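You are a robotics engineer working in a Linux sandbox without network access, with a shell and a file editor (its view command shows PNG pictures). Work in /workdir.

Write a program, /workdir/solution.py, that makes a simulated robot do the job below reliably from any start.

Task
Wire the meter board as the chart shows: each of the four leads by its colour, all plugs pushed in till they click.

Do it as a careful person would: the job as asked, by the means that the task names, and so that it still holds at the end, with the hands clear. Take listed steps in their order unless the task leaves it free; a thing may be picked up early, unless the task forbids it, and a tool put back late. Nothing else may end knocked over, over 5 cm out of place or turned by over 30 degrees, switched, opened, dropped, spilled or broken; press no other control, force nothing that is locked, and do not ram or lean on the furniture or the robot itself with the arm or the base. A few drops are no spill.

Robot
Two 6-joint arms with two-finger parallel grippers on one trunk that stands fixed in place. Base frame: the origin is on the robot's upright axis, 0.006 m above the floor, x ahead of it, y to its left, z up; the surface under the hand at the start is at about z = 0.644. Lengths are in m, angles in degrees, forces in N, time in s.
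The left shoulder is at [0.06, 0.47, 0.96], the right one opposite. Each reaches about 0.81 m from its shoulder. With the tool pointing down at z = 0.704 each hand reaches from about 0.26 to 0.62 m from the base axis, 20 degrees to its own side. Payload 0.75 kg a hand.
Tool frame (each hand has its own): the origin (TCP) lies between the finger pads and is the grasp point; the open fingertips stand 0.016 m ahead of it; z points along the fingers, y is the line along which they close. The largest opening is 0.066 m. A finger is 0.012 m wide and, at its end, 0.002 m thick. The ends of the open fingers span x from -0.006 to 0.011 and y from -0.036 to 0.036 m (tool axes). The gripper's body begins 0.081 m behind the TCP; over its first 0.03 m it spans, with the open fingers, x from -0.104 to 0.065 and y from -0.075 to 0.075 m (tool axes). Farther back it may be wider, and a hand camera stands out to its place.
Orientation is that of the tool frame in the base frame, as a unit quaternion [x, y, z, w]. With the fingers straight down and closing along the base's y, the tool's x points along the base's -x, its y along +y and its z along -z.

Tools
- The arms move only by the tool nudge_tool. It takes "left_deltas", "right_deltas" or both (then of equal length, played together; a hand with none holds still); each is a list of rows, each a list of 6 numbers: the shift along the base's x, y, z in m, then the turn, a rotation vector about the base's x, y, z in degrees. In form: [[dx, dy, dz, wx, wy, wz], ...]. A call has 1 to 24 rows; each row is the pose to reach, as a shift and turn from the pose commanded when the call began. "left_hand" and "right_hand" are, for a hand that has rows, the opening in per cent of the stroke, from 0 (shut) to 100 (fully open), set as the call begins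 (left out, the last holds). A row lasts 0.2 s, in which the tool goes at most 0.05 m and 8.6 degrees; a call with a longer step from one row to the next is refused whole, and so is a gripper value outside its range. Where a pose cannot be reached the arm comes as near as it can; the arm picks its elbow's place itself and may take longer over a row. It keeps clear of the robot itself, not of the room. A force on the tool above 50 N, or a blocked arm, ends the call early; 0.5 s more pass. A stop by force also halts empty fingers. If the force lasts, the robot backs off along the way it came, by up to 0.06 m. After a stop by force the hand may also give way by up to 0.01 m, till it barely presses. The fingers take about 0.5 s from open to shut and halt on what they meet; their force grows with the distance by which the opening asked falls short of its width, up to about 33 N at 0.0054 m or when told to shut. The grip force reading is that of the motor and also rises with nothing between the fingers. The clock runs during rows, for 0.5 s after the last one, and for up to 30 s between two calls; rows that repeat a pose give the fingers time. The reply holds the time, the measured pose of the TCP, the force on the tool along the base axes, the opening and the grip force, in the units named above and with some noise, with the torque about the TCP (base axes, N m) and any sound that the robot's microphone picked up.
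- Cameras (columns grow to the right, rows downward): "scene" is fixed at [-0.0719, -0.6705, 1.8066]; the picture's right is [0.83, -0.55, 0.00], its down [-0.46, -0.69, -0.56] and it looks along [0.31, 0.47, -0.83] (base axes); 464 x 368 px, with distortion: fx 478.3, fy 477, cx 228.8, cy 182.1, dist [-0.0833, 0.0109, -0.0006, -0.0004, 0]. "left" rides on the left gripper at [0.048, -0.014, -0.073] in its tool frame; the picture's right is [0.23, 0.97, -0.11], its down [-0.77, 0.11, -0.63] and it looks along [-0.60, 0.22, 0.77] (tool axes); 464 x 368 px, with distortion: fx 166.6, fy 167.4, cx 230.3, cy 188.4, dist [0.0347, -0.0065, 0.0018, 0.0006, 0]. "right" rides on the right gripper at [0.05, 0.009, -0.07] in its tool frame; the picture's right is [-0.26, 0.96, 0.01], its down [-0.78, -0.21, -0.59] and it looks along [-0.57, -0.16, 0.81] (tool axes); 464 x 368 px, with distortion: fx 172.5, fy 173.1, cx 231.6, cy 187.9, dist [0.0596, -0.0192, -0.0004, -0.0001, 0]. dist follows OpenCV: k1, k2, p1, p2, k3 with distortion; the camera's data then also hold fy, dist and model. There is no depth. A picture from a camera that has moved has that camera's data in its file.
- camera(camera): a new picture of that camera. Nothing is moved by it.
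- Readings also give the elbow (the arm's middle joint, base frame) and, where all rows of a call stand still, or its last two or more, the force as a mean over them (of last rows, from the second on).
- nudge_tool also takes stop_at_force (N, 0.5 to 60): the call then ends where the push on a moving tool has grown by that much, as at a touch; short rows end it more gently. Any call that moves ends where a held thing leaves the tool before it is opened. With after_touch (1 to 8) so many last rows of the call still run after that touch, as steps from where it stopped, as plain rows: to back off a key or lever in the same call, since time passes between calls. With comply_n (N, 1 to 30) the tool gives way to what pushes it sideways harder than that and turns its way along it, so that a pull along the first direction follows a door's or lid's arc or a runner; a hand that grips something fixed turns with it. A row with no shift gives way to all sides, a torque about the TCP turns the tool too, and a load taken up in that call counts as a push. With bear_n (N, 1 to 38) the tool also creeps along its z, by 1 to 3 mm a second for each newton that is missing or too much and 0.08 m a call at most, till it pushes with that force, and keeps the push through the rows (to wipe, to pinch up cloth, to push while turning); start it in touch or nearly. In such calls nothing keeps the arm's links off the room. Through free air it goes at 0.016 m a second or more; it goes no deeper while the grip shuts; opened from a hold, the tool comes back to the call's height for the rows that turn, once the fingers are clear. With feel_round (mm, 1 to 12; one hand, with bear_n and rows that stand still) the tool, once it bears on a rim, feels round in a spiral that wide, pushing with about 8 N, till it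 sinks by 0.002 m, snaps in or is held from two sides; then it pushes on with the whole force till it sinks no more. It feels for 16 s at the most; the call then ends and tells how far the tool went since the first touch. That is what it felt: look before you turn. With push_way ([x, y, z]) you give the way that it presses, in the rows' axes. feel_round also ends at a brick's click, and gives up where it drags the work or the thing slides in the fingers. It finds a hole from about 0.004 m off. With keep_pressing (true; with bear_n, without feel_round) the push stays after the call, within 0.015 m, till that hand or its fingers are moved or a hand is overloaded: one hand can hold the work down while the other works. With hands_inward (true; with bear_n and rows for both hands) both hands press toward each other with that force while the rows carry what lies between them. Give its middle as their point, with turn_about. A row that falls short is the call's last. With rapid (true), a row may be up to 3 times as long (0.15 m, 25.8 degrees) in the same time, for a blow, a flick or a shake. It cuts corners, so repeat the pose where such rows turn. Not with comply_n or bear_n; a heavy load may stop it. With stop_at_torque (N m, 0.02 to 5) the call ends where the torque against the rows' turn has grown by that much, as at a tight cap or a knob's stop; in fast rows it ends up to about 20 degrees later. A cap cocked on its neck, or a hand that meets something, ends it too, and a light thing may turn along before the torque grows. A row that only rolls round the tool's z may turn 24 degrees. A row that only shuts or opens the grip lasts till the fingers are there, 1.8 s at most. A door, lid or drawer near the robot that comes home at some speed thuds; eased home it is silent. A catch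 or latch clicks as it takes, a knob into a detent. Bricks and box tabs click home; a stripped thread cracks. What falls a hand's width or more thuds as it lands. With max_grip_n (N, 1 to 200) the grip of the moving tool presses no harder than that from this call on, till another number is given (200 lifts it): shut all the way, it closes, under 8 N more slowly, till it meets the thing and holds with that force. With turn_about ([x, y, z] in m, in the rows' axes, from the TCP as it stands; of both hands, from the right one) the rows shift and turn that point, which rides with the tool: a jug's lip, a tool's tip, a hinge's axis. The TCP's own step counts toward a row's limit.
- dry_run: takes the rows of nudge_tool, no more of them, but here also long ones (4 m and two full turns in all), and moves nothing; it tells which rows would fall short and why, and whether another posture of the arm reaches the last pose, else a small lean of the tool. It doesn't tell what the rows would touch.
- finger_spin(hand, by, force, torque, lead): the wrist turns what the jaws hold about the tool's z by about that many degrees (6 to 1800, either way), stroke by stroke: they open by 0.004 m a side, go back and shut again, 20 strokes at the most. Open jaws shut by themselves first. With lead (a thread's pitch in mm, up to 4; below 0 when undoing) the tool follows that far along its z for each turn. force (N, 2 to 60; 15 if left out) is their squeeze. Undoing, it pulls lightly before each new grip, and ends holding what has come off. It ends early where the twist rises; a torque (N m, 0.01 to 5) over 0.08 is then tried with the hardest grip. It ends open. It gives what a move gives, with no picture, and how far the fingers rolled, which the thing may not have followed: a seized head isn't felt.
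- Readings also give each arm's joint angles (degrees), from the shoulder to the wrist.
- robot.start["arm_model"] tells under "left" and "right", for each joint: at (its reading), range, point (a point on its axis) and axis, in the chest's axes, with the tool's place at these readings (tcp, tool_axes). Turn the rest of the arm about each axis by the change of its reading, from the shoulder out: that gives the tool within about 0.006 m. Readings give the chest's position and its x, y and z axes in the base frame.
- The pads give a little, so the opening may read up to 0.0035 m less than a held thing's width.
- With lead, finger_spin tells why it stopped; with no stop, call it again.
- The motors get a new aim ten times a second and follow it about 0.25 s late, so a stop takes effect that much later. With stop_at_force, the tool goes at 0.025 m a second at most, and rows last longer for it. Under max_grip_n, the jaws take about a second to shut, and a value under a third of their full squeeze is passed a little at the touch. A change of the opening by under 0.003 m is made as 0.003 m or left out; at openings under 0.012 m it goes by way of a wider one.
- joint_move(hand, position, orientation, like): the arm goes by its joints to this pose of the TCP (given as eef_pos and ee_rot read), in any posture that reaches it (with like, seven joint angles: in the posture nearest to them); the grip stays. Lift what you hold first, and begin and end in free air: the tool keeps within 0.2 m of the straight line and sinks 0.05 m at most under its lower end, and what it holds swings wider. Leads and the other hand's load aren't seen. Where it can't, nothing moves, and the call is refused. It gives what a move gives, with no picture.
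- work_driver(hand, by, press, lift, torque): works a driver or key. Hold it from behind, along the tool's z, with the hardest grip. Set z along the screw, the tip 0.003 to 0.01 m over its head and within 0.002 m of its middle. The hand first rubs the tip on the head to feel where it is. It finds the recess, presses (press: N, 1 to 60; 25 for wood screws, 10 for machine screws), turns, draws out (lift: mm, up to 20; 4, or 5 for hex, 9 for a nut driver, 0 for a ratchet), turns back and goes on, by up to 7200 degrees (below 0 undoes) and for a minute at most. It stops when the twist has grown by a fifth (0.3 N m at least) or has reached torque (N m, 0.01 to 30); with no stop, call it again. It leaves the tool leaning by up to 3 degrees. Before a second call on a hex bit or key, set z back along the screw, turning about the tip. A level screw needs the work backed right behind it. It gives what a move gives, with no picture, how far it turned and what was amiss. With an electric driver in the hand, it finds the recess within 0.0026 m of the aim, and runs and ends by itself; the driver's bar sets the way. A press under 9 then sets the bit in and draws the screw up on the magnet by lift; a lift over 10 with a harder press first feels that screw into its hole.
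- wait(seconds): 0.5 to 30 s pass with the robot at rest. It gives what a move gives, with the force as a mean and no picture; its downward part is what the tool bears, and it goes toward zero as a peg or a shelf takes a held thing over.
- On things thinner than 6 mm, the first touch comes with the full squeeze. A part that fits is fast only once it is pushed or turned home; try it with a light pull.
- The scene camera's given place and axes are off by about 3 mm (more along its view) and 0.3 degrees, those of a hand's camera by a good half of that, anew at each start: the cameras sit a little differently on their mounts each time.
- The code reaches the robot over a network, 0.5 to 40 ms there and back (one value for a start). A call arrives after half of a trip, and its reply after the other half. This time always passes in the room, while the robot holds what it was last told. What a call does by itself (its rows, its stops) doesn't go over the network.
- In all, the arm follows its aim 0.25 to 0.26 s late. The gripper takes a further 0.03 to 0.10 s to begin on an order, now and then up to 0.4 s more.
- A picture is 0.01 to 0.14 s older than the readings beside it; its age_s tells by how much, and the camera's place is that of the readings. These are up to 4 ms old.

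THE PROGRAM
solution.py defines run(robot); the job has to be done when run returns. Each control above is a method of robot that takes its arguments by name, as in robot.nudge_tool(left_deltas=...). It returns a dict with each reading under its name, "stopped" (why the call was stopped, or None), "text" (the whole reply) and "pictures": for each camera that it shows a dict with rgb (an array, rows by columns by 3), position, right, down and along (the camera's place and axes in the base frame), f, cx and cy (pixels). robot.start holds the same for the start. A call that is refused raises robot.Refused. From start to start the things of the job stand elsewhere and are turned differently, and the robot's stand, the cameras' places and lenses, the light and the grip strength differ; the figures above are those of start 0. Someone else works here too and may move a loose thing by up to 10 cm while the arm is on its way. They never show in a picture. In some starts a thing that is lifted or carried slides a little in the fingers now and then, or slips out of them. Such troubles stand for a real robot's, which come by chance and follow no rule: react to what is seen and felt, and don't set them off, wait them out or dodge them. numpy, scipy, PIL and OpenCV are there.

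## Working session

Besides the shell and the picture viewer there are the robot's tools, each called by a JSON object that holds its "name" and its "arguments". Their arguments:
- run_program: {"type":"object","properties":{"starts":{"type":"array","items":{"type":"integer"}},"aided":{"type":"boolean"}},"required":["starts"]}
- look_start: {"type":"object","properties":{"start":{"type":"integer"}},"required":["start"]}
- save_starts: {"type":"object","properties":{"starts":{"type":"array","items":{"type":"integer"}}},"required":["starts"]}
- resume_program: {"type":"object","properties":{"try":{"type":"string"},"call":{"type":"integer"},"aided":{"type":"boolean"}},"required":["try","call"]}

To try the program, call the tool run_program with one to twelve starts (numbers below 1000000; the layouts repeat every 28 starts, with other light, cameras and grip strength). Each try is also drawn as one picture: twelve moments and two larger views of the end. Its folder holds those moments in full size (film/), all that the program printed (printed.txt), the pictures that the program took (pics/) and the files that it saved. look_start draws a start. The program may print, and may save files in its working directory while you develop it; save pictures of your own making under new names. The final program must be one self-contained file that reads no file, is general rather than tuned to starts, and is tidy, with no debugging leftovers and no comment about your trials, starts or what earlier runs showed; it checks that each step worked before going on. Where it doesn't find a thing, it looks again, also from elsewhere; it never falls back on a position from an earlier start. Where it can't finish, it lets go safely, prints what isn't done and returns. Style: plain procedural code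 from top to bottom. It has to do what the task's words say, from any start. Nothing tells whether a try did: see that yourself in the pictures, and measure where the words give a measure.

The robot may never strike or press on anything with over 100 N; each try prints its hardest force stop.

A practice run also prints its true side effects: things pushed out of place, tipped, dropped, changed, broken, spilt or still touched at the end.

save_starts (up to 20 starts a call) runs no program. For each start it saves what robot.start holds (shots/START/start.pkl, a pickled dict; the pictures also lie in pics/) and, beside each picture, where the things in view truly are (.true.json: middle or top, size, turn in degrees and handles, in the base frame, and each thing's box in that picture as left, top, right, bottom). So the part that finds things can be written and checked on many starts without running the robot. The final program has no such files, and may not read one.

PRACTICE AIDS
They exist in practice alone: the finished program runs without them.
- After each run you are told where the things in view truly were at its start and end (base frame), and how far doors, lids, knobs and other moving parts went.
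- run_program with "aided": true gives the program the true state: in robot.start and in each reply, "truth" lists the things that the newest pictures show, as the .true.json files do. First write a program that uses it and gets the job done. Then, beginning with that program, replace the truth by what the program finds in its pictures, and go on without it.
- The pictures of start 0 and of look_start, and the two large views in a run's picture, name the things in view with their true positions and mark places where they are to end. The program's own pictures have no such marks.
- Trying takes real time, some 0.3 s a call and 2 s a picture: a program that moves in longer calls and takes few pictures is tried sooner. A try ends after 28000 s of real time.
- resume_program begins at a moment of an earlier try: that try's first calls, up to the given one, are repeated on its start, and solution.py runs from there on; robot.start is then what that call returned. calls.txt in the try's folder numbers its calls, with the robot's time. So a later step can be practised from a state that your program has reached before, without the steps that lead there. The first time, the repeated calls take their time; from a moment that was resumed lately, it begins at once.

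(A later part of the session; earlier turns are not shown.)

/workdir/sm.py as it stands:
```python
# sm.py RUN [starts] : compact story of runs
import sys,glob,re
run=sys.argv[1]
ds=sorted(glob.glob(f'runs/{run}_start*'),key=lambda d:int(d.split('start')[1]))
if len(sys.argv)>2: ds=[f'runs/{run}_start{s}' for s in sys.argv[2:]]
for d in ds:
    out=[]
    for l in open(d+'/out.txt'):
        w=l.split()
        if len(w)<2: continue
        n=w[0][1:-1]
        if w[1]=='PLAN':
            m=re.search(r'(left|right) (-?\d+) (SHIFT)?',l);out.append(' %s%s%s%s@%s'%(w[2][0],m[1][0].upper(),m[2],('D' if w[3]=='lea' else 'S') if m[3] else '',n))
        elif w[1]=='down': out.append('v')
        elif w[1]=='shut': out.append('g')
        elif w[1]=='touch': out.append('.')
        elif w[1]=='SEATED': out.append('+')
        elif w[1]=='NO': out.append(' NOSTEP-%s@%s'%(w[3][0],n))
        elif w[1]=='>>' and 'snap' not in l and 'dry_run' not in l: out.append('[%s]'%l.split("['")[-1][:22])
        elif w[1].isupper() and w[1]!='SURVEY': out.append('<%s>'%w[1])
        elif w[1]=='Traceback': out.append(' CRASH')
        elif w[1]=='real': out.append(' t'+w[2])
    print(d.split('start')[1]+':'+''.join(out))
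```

{"name": "run_program", "arguments": {"starts": [10,15,20,21,22,23,24,25,26,27], "aided": true}}

```text
start 10: the program ran to its end; ended at 383 s after 383 calls; force stops 0; side effects: none; picture: runs/013_start10/film.png
truly, at the start (base frame, m): yellow patch lead middle [0.323, 0.459, 0.85]; yellow network plug middle [0.394, 0.473, 0.855], turned -154.0 degrees; yellow network plug middle [0.45, 0.38, 0.855], turned -111.0 degrees; blue patch lead middle [0.341, 0.24, 0.85]; blue network plug middle [0.482, 0.215, 0.855], turned -138.0 degrees; blue network plug middle [0.311, 0.085, 0.855], turned -173.0 degrees; red patch lead middle [0.308, -0.122, 0.85]; red power plug middle [0.399, -0.091, 0.854], turned -104.0 degrees; red power plug middle [0.433, -0.122, 0.854], turned -80.0 degrees; purple patch lead middle [0.305, -0.253, 0.85]; purple usb plug middle [0.395, -0.161, 0.853], turned -83.0 degrees; purple small usb plug middle [0.431, -0.336, 0.853], turned -100.0 degrees
truly, at the end (base frame, m): yellow patch lead middle [0.44, 0.324, 0.869]; yellow network plug middle [0.552, 0.384, 0.893], turned -92.0 degrees; yellow network plug middle [0.549, 0.281, 0.89], turned -92.0 degrees; blue patch lead middle [0.438, 0.134, 0.869]; blue network plug middle [0.547, 0.228, 0.891], turned -92.0 degrees; blue network plug middle [0.54, 0.035, 0.893], turned -93.0 degrees; red patch lead middle [0.426, -0.086, 0.871]; red power plug middle [0.537, -0.019, 0.893], turned -93.0 degrees; red power plug middle [0.531, -0.159, 0.894], turned -93.0 degrees; purple patch lead middle [0.414, -0.252, 0.869]; purple usb plug middle [0.529, -0.207, 0.893], turned -92.0 degrees; purple small usb plug middle [0.519, -0.314, 0.888],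 turned -92.0 degrees; food carton middle [0.601, -0.54, 0.945], turned -81.0 degrees
All four leads are plugged in.

start 15: the program ran to its end; ended at 1224 s after 1181 calls; force stops 5, the hardest at 50 N; side effects: none; picture: runs/013_start15/film.png
truly, at the start (base frame, m): yellow patch lead middle [0.379, 0.232, 0.723]; yellow network plug middle [0.462, 0.337, 0.727], turned -61.0 degrees; yellow network plug middle [0.506, 0.198, 0.727], turned -74.0 degrees; blue patch lead middle [0.379, 0.107, 0.723]; blue network plug middle [0.478, 0.039, 0.727], turned -87.0 degrees; blue network plug middle [0.401, 0.011, 0.727], turned -148.0 degrees; red patch lead middle [0.408, -0.163, 0.723]; red power plug middle [0.464, -0.042, 0.727], turned -47.0 degrees; red power plug middle [0.52, -0.143, 0.727], turned -48.0 degrees; purple patch lead middle [0.341, -0.263, 0.723]; purple usb plug middle [0.484, -0.283, 0.726], turned -128.0 degrees; purple small usb plug middle [0.376, -0.354, 0.726], turned -132.0 degrees
truly, at the end (base frame, m): yellow patch lead middle [0.415, 0.234, 0.74]; yellow network plug middle [0.525, 0.283, 0.758], turned -90.0 degrees; yellow network plug middle [0.526, 0.182, 0.761], turned -89.0 degrees; blue patch lead middle [0.429, 0.049, 0.737]; blue network plug middle [0.525, 0.129, 0.761], turned -87.0 degrees; blue network plug middle [0.526, -0.06, 0.759], turned -90.0 degrees; red patch lead middle [0.418, -0.182, 0.739]; red power plug middle [0.525, -0.113, 0.758], turned -89.0 degrees; red power plug middle [0.526, -0.249, 0.759], turned -90.0 degrees; purple patch lead middle [0.423, -0.37, 0.74]; purple usb plug middle [0.526, -0.296, 0.758], turned -90.0 degrees; purple small usb plug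 middle [0.525, -0.402, 0.762], turned -90.0 degrees; food carton middle [0.476, 0.567, 0.813], turned -61.0 degrees
All four leads are plugged in.

start 20: the program ran to its end; ended at 364 s after 363 calls; force stops 0; side effects: none; picture: runs/013_start20/film.png
truly, at the start (base frame, m): yellow patch lead middle [0.369, 0.341, 0.761]; yellow network plug middle [0.433, 0.443, 0.765], turned -66.0 degrees; yellow network plug middle [0.489, 0.314, 0.765], turned -78.0 degrees; blue patch lead middle [0.366, 0.221, 0.761]; blue network plug middle [0.487, 0.201, 0.765], turned -120.0 degrees; blue network plug middle [0.401, 0.118, 0.765], turned -151.0 degrees; red patch lead middle [0.317, 0.036, 0.761]; red power plug middle [0.404, 0.058, 0.764], turned -109.0 degrees; red power plug middle [0.428, 0.005, 0.764], turned -91.0 degrees; purple patch lead middle [0.302, -0.08, 0.761]; purple usb plug middle [0.403, -0.121, 0.763], turned -136.0 degrees; purple small usb plug middle [0.365, -0.14, 0.763], turned -101.0 degrees
truly, at the end (base frame, m): yellow patch lead middle [0.429, 0.308, 0.778]; yellow network plug middle [0.533, 0.349, 0.8], turned -95.0 degrees; yellow network plug middle [0.525, 0.259, 0.797], turned -95.0 degrees; blue patch lead middle [0.42, 0.127, 0.777]; blue network plug middle [0.52, 0.211, 0.797], turned -92.0 degrees; blue network plug middle [0.506, 0.04, 0.8], turned -95.0 degrees; red patch lead middle [0.399, -0.062, 0.779]; red power plug middle [0.5, -0.007, 0.8], turned -95.0 degrees; red power plug middle [0.489, -0.131, 0.8], turned -95.0 degrees; purple patch lead middle [0.387, -0.219, 0.778]; purple usb plug middle [0.486, -0.174, 0.799], turned -95.0 degrees; purple small usb plug middle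 [0.481, -0.27, 0.796], turned -94.0 degrees; food tin middle [0.618, -0.409, 0.811], turned 168.0 degrees
All four leads are plugged in.

start 21: the program ran to its end; ended at 389 s after 405 calls; force stops 0; side effects: none; picture: runs/013_start21/film.png
truly, at the start (base frame, m): yellow patch lead middle [0.34, 0.323, 0.744]; yellow network plug middle [0.429, 0.361, 0.748], turned -112.0 degrees; yellow network plug middle [0.445, 0.291, 0.748], turned -77.0 degrees; blue patch lead middle [0.352, 0.107, 0.744]; blue network plug middle [0.4, 0.205, 0.748], turned -50.0 degrees; blue network plug middle [0.455, 0.14, 0.748], turned -50.0 degrees; red patch lead middle [0.314, 0.093, 0.745]; red power plug middle [0.397, 0.15, 0.748], turned -105.0 degrees; red power plug middle [0.419, 0.015, 0.748], turned -110.0 degrees; purple patch lead middle [0.387, -0.178, 0.744]; purple usb plug middle [0.406, -0.056, 0.747], turned -25.0 degrees; purple small usb plug middle [0.479, -0.147, 0.747], turned -29.0 degrees
truly, at the end (base frame, m): yellow patch lead middle [0.389, 0.339, 0.762]; yellow network plug middle [0.482, 0.397, 0.783], turned -84.0 degrees; yellow network plug middle [0.49, 0.308, 0.78], turned -84.0 degrees; blue patch lead middle [0.412, 0.168, 0.762]; blue network plug middle [0.495, 0.261, 0.781], turned -83.0 degrees; blue network plug middle [0.512, 0.094, 0.783], turned -84.0 degrees; red patch lead middle [0.427, -0.025, 0.764]; red power plug middle [0.515, 0.047, 0.783], turned -84.0 degrees; red power plug middle [0.526, -0.074, 0.783], turned -85.0 degrees; purple patch lead middle [0.443, -0.172, 0.761]; purple usb plug middle [0.53, -0.115, 0.782], turned -84.0 degrees; purple small usb plug middle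 [0.543, -0.209, 0.779], turned -83.0 degrees
All four leads are plugged in.

start 22: the program ran to its end; ended at 376 s after 375 calls; force stops 0; side effects: none; picture: runs/013_start22/film.png
truly, at the start (base frame, m): yellow patch lead middle [0.287, 0.149, 0.709]; yellow network plug middle [0.312, 0.25, 0.711], turned -33.0 degrees; yellow network plug middle [0.365, 0.217, 0.712], turned -33.0 degrees; blue patch lead middle [0.364, 0.112, 0.707]; blue network plug middle [0.473, 0.093, 0.711], turned -111.0 degrees; blue network plug middle [0.439, 0.069, 0.711], turned -97.0 degrees; red patch lead middle [0.357, -0.062, 0.707]; red power plug middle [0.374, 0.039, 0.711], turned -39.0 degrees; red power plug middle [0.451, -0.009, 0.711], turned -20.0 degrees; purple patch lead middle [0.317, -0.147, 0.709]; purple usb plug middle [0.416, -0.166, 0.71], turned -159.0 degrees; purple small usb plug middle [0.344, -0.259, 0.71], turned -119.0 degrees; food carton middle [0.514, 0.516, 0.791], turned 31.0 degrees; wiring chart middle [0.782, 0.068, 0.831], turned -91.0 degrees
truly, at the end (base frame, m): yellow patch lead middle [0.43, 0.239, 0.724]; yellow network plug middle [0.528, 0.281, 0.743], turned -92.0 degrees; yellow network plug middle [0.524, 0.194, 0.742], turned -91.0 degrees; blue patch lead middle [0.43, 0.068, 0.723]; blue network plug middle [0.523, 0.148, 0.742], turned -92.0 degrees; blue network plug middle [0.518, -0.018, 0.742], turned -92.0 degrees; red patch lead middle [0.419, -0.114, 0.723]; red power plug middle [0.513, -0.064, 0.743], turned -92.0 degrees; red power plug middle [0.509, -0.184, 0.742], turned -92.0 degrees; purple patch lead middle [0.413, -0.263, 0.724]; purple usb plug middle [0.508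, -0.225, 0.742], turned -95.0 degrees; purple small usb plug middle [0.504, -0.318, 0.741], turned -92.0 degrees; food carton middle [0.514, 0.516, 0.791], turned 31.0 degrees
All four leads are plugged in.

start 23: the program ran to its end; ended at 447 s after 470 calls; force stops 0; side effects: none; picture: runs/013_start23/film.png
truly, at the start (base frame, m): yellow patch lead middle [0.232, 0.189, 0.661]; yellow network plug middle [0.298, 0.257, 0.671], turned -82.0 degrees; yellow network plug middle [0.354, 0.148, 0.671], turned -106.0 degrees; blue patch lead middle [0.374, 0.033, 0.667]; blue network plug middle [0.474, -0.009, 0.671], turned -148.0 degrees; blue network plug middle [0.382, -0.089, 0.671], turned -154.0 degrees; red patch lead middle [0.38, -0.092, 0.668]; red power plug middle [0.484, -0.097, 0.67], turned -116.0 degrees; red power plug middle [0.449, -0.173, 0.67], turned -115.0 degrees; purple patch lead middle [0.31, -0.198, 0.667]; purple usb plug middle [0.383, -0.274, 0.669], turned -133.0 degrees; purple small usb plug middle [0.322, -0.292, 0.669], turned -151.0 degrees; food tin middle [0.668, -0.458, 0.711], turned 62.0 degrees; preserving jar middle [0.581, -0.564, 0.729], turned 53.0 degrees; wiring chart middle [0.735, -0.14, 0.793], turned -98.0 degrees
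truly, at the end (base frame, m): yellow patch lead middle [0.421, 0.161, 0.682]; yellow network plug middle [0.522, 0.198, 0.7], turned -96.0 degrees; yellow network plug middle [0.514, 0.11, 0.701], turned -95.0 degrees; blue patch lead middle [0.41, -0.011, 0.681]; blue network plug middle [0.509, 0.063, 0.701], turned -95.0 degrees; blue network plug middle [0.493, -0.103, 0.7], turned -96.0 degrees; red patch lead middle [0.387, -0.199, 0.683]; red power plug middle [0.485, -0.149, 0.7], turned -95.0 degrees; red power plug middle [0.474, -0.27, 0.7], turned -96.0 degrees; purple patch lead middle [0.373, -0.342, 0.682]; purple usb plug middle [0.47, -0.312, 0.7], turned -95.0 degrees; purple small usb plug middle [0.461, -0.404, 0.699], turned -96.0 degrees; preserving jar middle [0.581, -0.564, 0.729], turned 53.0 degrees; food tin middle [0.668, -0.458, 0.711], turned 62.0 degrees
All four leads are plugged in.

start 24: the program ran to its end; ended at 385 s after 397 calls; force stops 0; side effects: none; picture: runs/013_start24/film.png
truly, at the start (base frame, m): yellow patch lead middle [0.311, 0.124, 0.645]; yellow network plug middle [0.329, 0.249, 0.649], turned -32.0 degrees; yellow network plug middle [0.43, 0.13, 0.649], turned -52.0 degrees; blue patch lead middle [0.312, -0.042, 0.647]; blue network plug middle [0.403, 0.033, 0.649], turned -65.0 degrees; blue network plug middle [0.397, -0.042, 0.649], turned -44.0 degrees; red patch lead middle [0.286, -0.146, 0.646]; red power plug middle [0.314, -0.047, 0.65], turned -65.0 degrees; red power plug middle [0.412, -0.138, 0.649], turned -67.0 degrees; purple patch lead middle [0.318, -0.286, 0.645]; purple usb plug middle [0.408, -0.212, 0.648], turned -92.0 degrees; purple small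 usb plug middle [0.411, -0.369, 0.648], turned -109.0 degrees; wiring chart middle [0.685, 0.088, 0.754], turned -85.0 degrees
truly, at the end (base frame, m): yellow patch lead middle [0.354, 0.204, 0.661]; yellow network plug middle [0.448, 0.253, 0.677], turned -86.0 degrees; yellow network plug middle [0.454, 0.165, 0.679], turned -85.0 degrees; blue patch lead middle [0.372, 0.031, 0.663]; blue network plug middle [0.457, 0.118, 0.679], turned -84.0 degrees; blue network plug middle [0.469, -0.047, 0.677], turned -86.0 degrees; red patch lead middle [0.381, -0.164, 0.661]; red power plug middle [0.47, -0.093, 0.678], turned -85.0 degrees; red power plug middle [0.479, -0.213, 0.677], turned -86.0 degrees; purple patch lead middle [0.393, -0.311, 0.66]; purple usb plug middle [0.482, -0.254, 0.676], turned -88.0 degrees; purple small usb plug middle [0.491, -0.347, 0.677], turned -86.0 degrees
All four leads are plugged in.

start 25: the program ran to its end; ended at 365 s after 376 calls; force stops 0; side effects: none; picture: runs/013_start25/film.png
truly, at the start (base frame, m): yellow patch lead middle [0.414, 0.458, 0.707]; yellow network plug middle [0.514, 0.502, 0.711], turned -98.0 degrees; yellow network plug middle [0.516, 0.382, 0.711], turned -110.0 degrees; blue patch lead middle [0.369, 0.233, 0.707]; blue network plug middle [0.44, 0.215, 0.711], turned -157.0 degrees; blue network plug middle [0.461, 0.145, 0.711], turned -125.0 degrees; red patch lead middle [0.329, 0.125, 0.707]; red power plug middle [0.455, 0.106, 0.711], turned -115.0 degrees; red power plug middle [0.369, 0.03, 0.711], turned -123.0 degrees; purple patch lead middle [0.42, -0.277, 0.707]; purple usb plug middle [0.491, -0.191, 0.71], turned -34.0 degrees; purple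 small usb plug middle [0.49, -0.231, 0.709], turned -19.0 degrees
truly, at the end (base frame, m): yellow patch lead middle [0.431, 0.356, 0.723]; yellow network plug middle [0.531, 0.404, 0.742], turned -90.0 degrees; yellow network plug middle [0.534, 0.311, 0.742], turned -88.0 degrees; blue patch lead middle [0.444, 0.169, 0.722]; blue network plug middle [0.536, 0.263, 0.742], turned -88.0 degrees; blue network plug middle [0.541, 0.089, 0.741], turned -88.0 degrees; red patch lead middle [0.445, -0.025, 0.723]; red power plug middle [0.541, 0.04, 0.742], turned -88.0 degrees; red power plug middle [0.545, -0.086, 0.742], turned -88.0 degrees; purple patch lead middle [0.449, -0.169, 0.723]; purple usb plug middle [0.546, -0.13, 0.741], turned -88.0 degrees; purple small usb plug middle [0.547, -0.226, 0.742], turned -88.0 degrees; food tin middle [0.681, -0.373, 0.758], turned 96.0 degrees
All four leads are plugged in.

start 26: the program ran to its end; ended at 400 s after 413 calls; force stops 0; side effects: none; picture: runs/013_start26/film.png
truly, at the start (base frame, m): yellow patch lead middle [0.284, 0.284, 0.666]; yellow network plug middle [0.376, 0.346, 0.669], turned -70.0 degrees; yellow network plug middle [0.38, 0.288, 0.669], turned -49.0 degrees; blue patch lead middle [0.279, 0.183, 0.666]; blue network plug middle [0.393, 0.148, 0.669], turned -114.0 degrees; blue network plug middle [0.33, 0.108, 0.669], turned -116.0 degrees; red patch lead middle [0.333, 0.027, 0.665]; red power plug middle [0.428, 0.004, 0.669], turned -144.0 degrees; red power plug middle [0.388, -0.075, 0.669], turned -143.0 degrees; purple patch lead middle [0.222, -0.19, 0.665]; purple usb plug middle [0.325, -0.196, 0.668], turned -117.0 degrees; purple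 small usb plug middle [0.307, -0.231, 0.668], turned -88.0 degrees; wiring chart middle [0.701, -0.043, 0.793], turned -91.0 degrees
truly, at the end (base frame, m): yellow patch lead middle [0.368, 0.299, 0.682]; yellow network plug middle [0.467, 0.335, 0.699], turned -93.0 degrees; yellow network plug middle [0.464, 0.245, 0.7], turned -93.0 degrees; blue patch lead middle [0.367, 0.117, 0.68]; blue network plug middle [0.462, 0.198, 0.7], turned -91.0 degrees; blue network plug middle [0.456, 0.029, 0.699], turned -93.0 degrees; red patch lead middle [0.355, -0.084, 0.681]; red power plug middle [0.452, -0.018, 0.699], turned -92.0 degrees; red power plug middle [0.447, -0.14, 0.699], turned -92.0 degrees; purple patch lead middle [0.345, -0.225, 0.683]; purple usb plug middle [0.445, -0.182, 0.699], turned -92.0 degrees; purple small usb plug middle [0.438, -0.276, 0.7], turned -92.0 degrees
All four leads are plugged in.

start 27: the program ran to its end; ended at 377 s after 382 calls; force stops 0; side effects: none; picture: runs/013_start27/film.png
truly, at the start (base frame, m): yellow patch lead middle [0.303, 0.422, 0.727]; yellow network plug middle [0.436, 0.457, 0.731], turned -93.0 degrees; yellow network plug middle [0.372, 0.313, 0.731], turned -115.0 degrees; blue patch lead middle [0.326, 0.081, 0.727]; blue network plug middle [0.373, 0.187, 0.731], turned -58.0 degrees; blue network plug middle [0.465, 0.09, 0.731], turned -60.0 degrees; red patch lead middle [0.272, 0.005, 0.728]; red power plug middle [0.344, 0.107, 0.731], turned -82.0 degrees; red power plug middle [0.402, -0.074, 0.731], turned -111.0 degrees; purple patch lead middle [0.294, -0.236, 0.727]; purple usb plug middle [0.397, -0.17, 0.73], turned -79.0 degrees; purple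 small usb plug middle [0.407, -0.271, 0.729], turned -86.0 degrees
truly, at the end (base frame, m): yellow patch lead middle [0.401, 0.35, 0.743]; yellow network plug middle [0.51, 0.394, 0.762], turned -90.0 degrees; yellow network plug middle [0.509, 0.295, 0.765], turned -90.0 degrees; blue patch lead middle [0.407, 0.152, 0.744]; blue network plug middle [0.51, 0.243, 0.765], turned -90.0 degrees; blue network plug middle [0.509, 0.055, 0.763], turned -90.0 degrees; red patch lead middle [0.401, -0.07, 0.743]; red power plug middle [0.507, 0.003, 0.762], turned -90.0 degrees; red power plug middle [0.506, -0.132, 0.762], turned -91.0 degrees; purple patch lead middle [0.399, -0.235, 0.743]; purple usb plug middle [0.506, -0.18, 0.762], turned -89.0 degrees; purple small usb plug middle [0.505, -0.284, 0.763], turned -90.0 degrees
All four leads are plugged in.
```

```bash
cd /workdir && ls && wc -l src/*.py && python3 sm.py 013
```

```text
build.py
cv.py
devwrap.py
e1.py
ed.py
exp_base.py
exp_ctl.py
exp_main.py
fing.py
ht.py
kin.py
lib.py
lp.py
mont.py
mp.py
ortho.py
pics
plot.py
runs
sfm.py
sfm2.py
shots
sm.py
solution.py
src
src_v1
st.py
start0
t1.py
t10.py
t2.py
t3.py
t4.py
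t5.py
t6.py
t7.py
t8.py
t9.py
th0.py
tr.py
v
   63 src/a_head.py
  112 src/b_arm.py
  135 src/c_move.py
  173 src/d_pics.py
  156 src/e_scene.py
  176 src/f_plugs.py
  154 src/h_survey.py
  203 src/i_plan.py
  291 src/j_hand.py
   71 src/z_main.py
 1534 total
10: bL22@111vg.+ bL37@138vg.+ yL22@173vvg.+ yL22@205vg.+ pR22@236vg.+ pR22@263vg..+ rR22@298vg.+ rR42@328vg.+ t425
15: yL27@108vg.+ yL17@134vg.+ pR22@164vg..+ pR12@197vg..+ rR22@244vg.+ rR10D@271vvg rR17@288vg.+ bL22@316vg.+ bL20S@344vvg bL20S@382vg bR22@406vg bR27@422vvvg bR17@441vvg..[stopped in row 1 (righ].[stopped in row 1 (righ]. bR32@520vg... bR27@582vg... bR22@663vg...[stopped in row 1 (righ] bR37@723vvg...[stopped in row 1 (righ] bR32@785vvg..[stopped in row 1 (righ]. bR17@844vg.... bR27@921vg... bR22@983vvg... bR37@1046vg... bR42@1109vvg..+ t1446
20: pR22@110vg.+ pR17@136vvg.+ rR27@166vg.+ rR32@196vvg.+ bL22@228vg.+ bL22@256vg.+ yL17@285vg.+ yL17@312vg.+ t391
21: yL17@108vg.+ yL12@138vg.+ pR27@168vg.+ pR17@195vg.+ rR27@230vg.+ rL32@262vg.+ bL22@294vvg...+ bL22@353vg.+ t422
22: yL17@108vg.+ yL12@136vg.+ pR17@169vg.+ pR17@196vg.+ rR32@226vg.+ rR22@259vg.+ bL17@287vg.+ bL42@317vg.+ t420
23: yL17@108vg..+ yL12@155vg..+ pR12@193vg.+ pR7@222vg...... pR12@291vg...+ rR12@332vg.+ rR22@360vg.+ bR22@387vg.+ bL42@418vg.+ t502
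24: yL37@114vg..+ yL27@149vvg.+ pR7@181vg..+ pR7@215vg.+ rR7@246vg.+ rR12@274vg.+ bL17@306vg.+ bR22@336vvg..+ t434
25: yL17@108vg.+ yL32@136vvg.+ rL37@168vg.+ rR17@201vvvg.+ pR22@231vg.+ pR17@261vvg.+ bL22@294vg.+ bL17@323vg.+ t419
26: yL12@108vg...+ yL7@153vg.+ pR22@184vg.+ pR27@212vg..+ rR17@246vg.+ rR27@281vg.+ bL12@314vg.+ bL12@350vg..+ t446
27: yL7@108vg.+ yL7@136vg.+ pR12@166vg...+ pR12@209vg.+ rR22@241vg.+ rL37@270vg.+ bL27@299vg.+ bL17@330vg.+ t401
```

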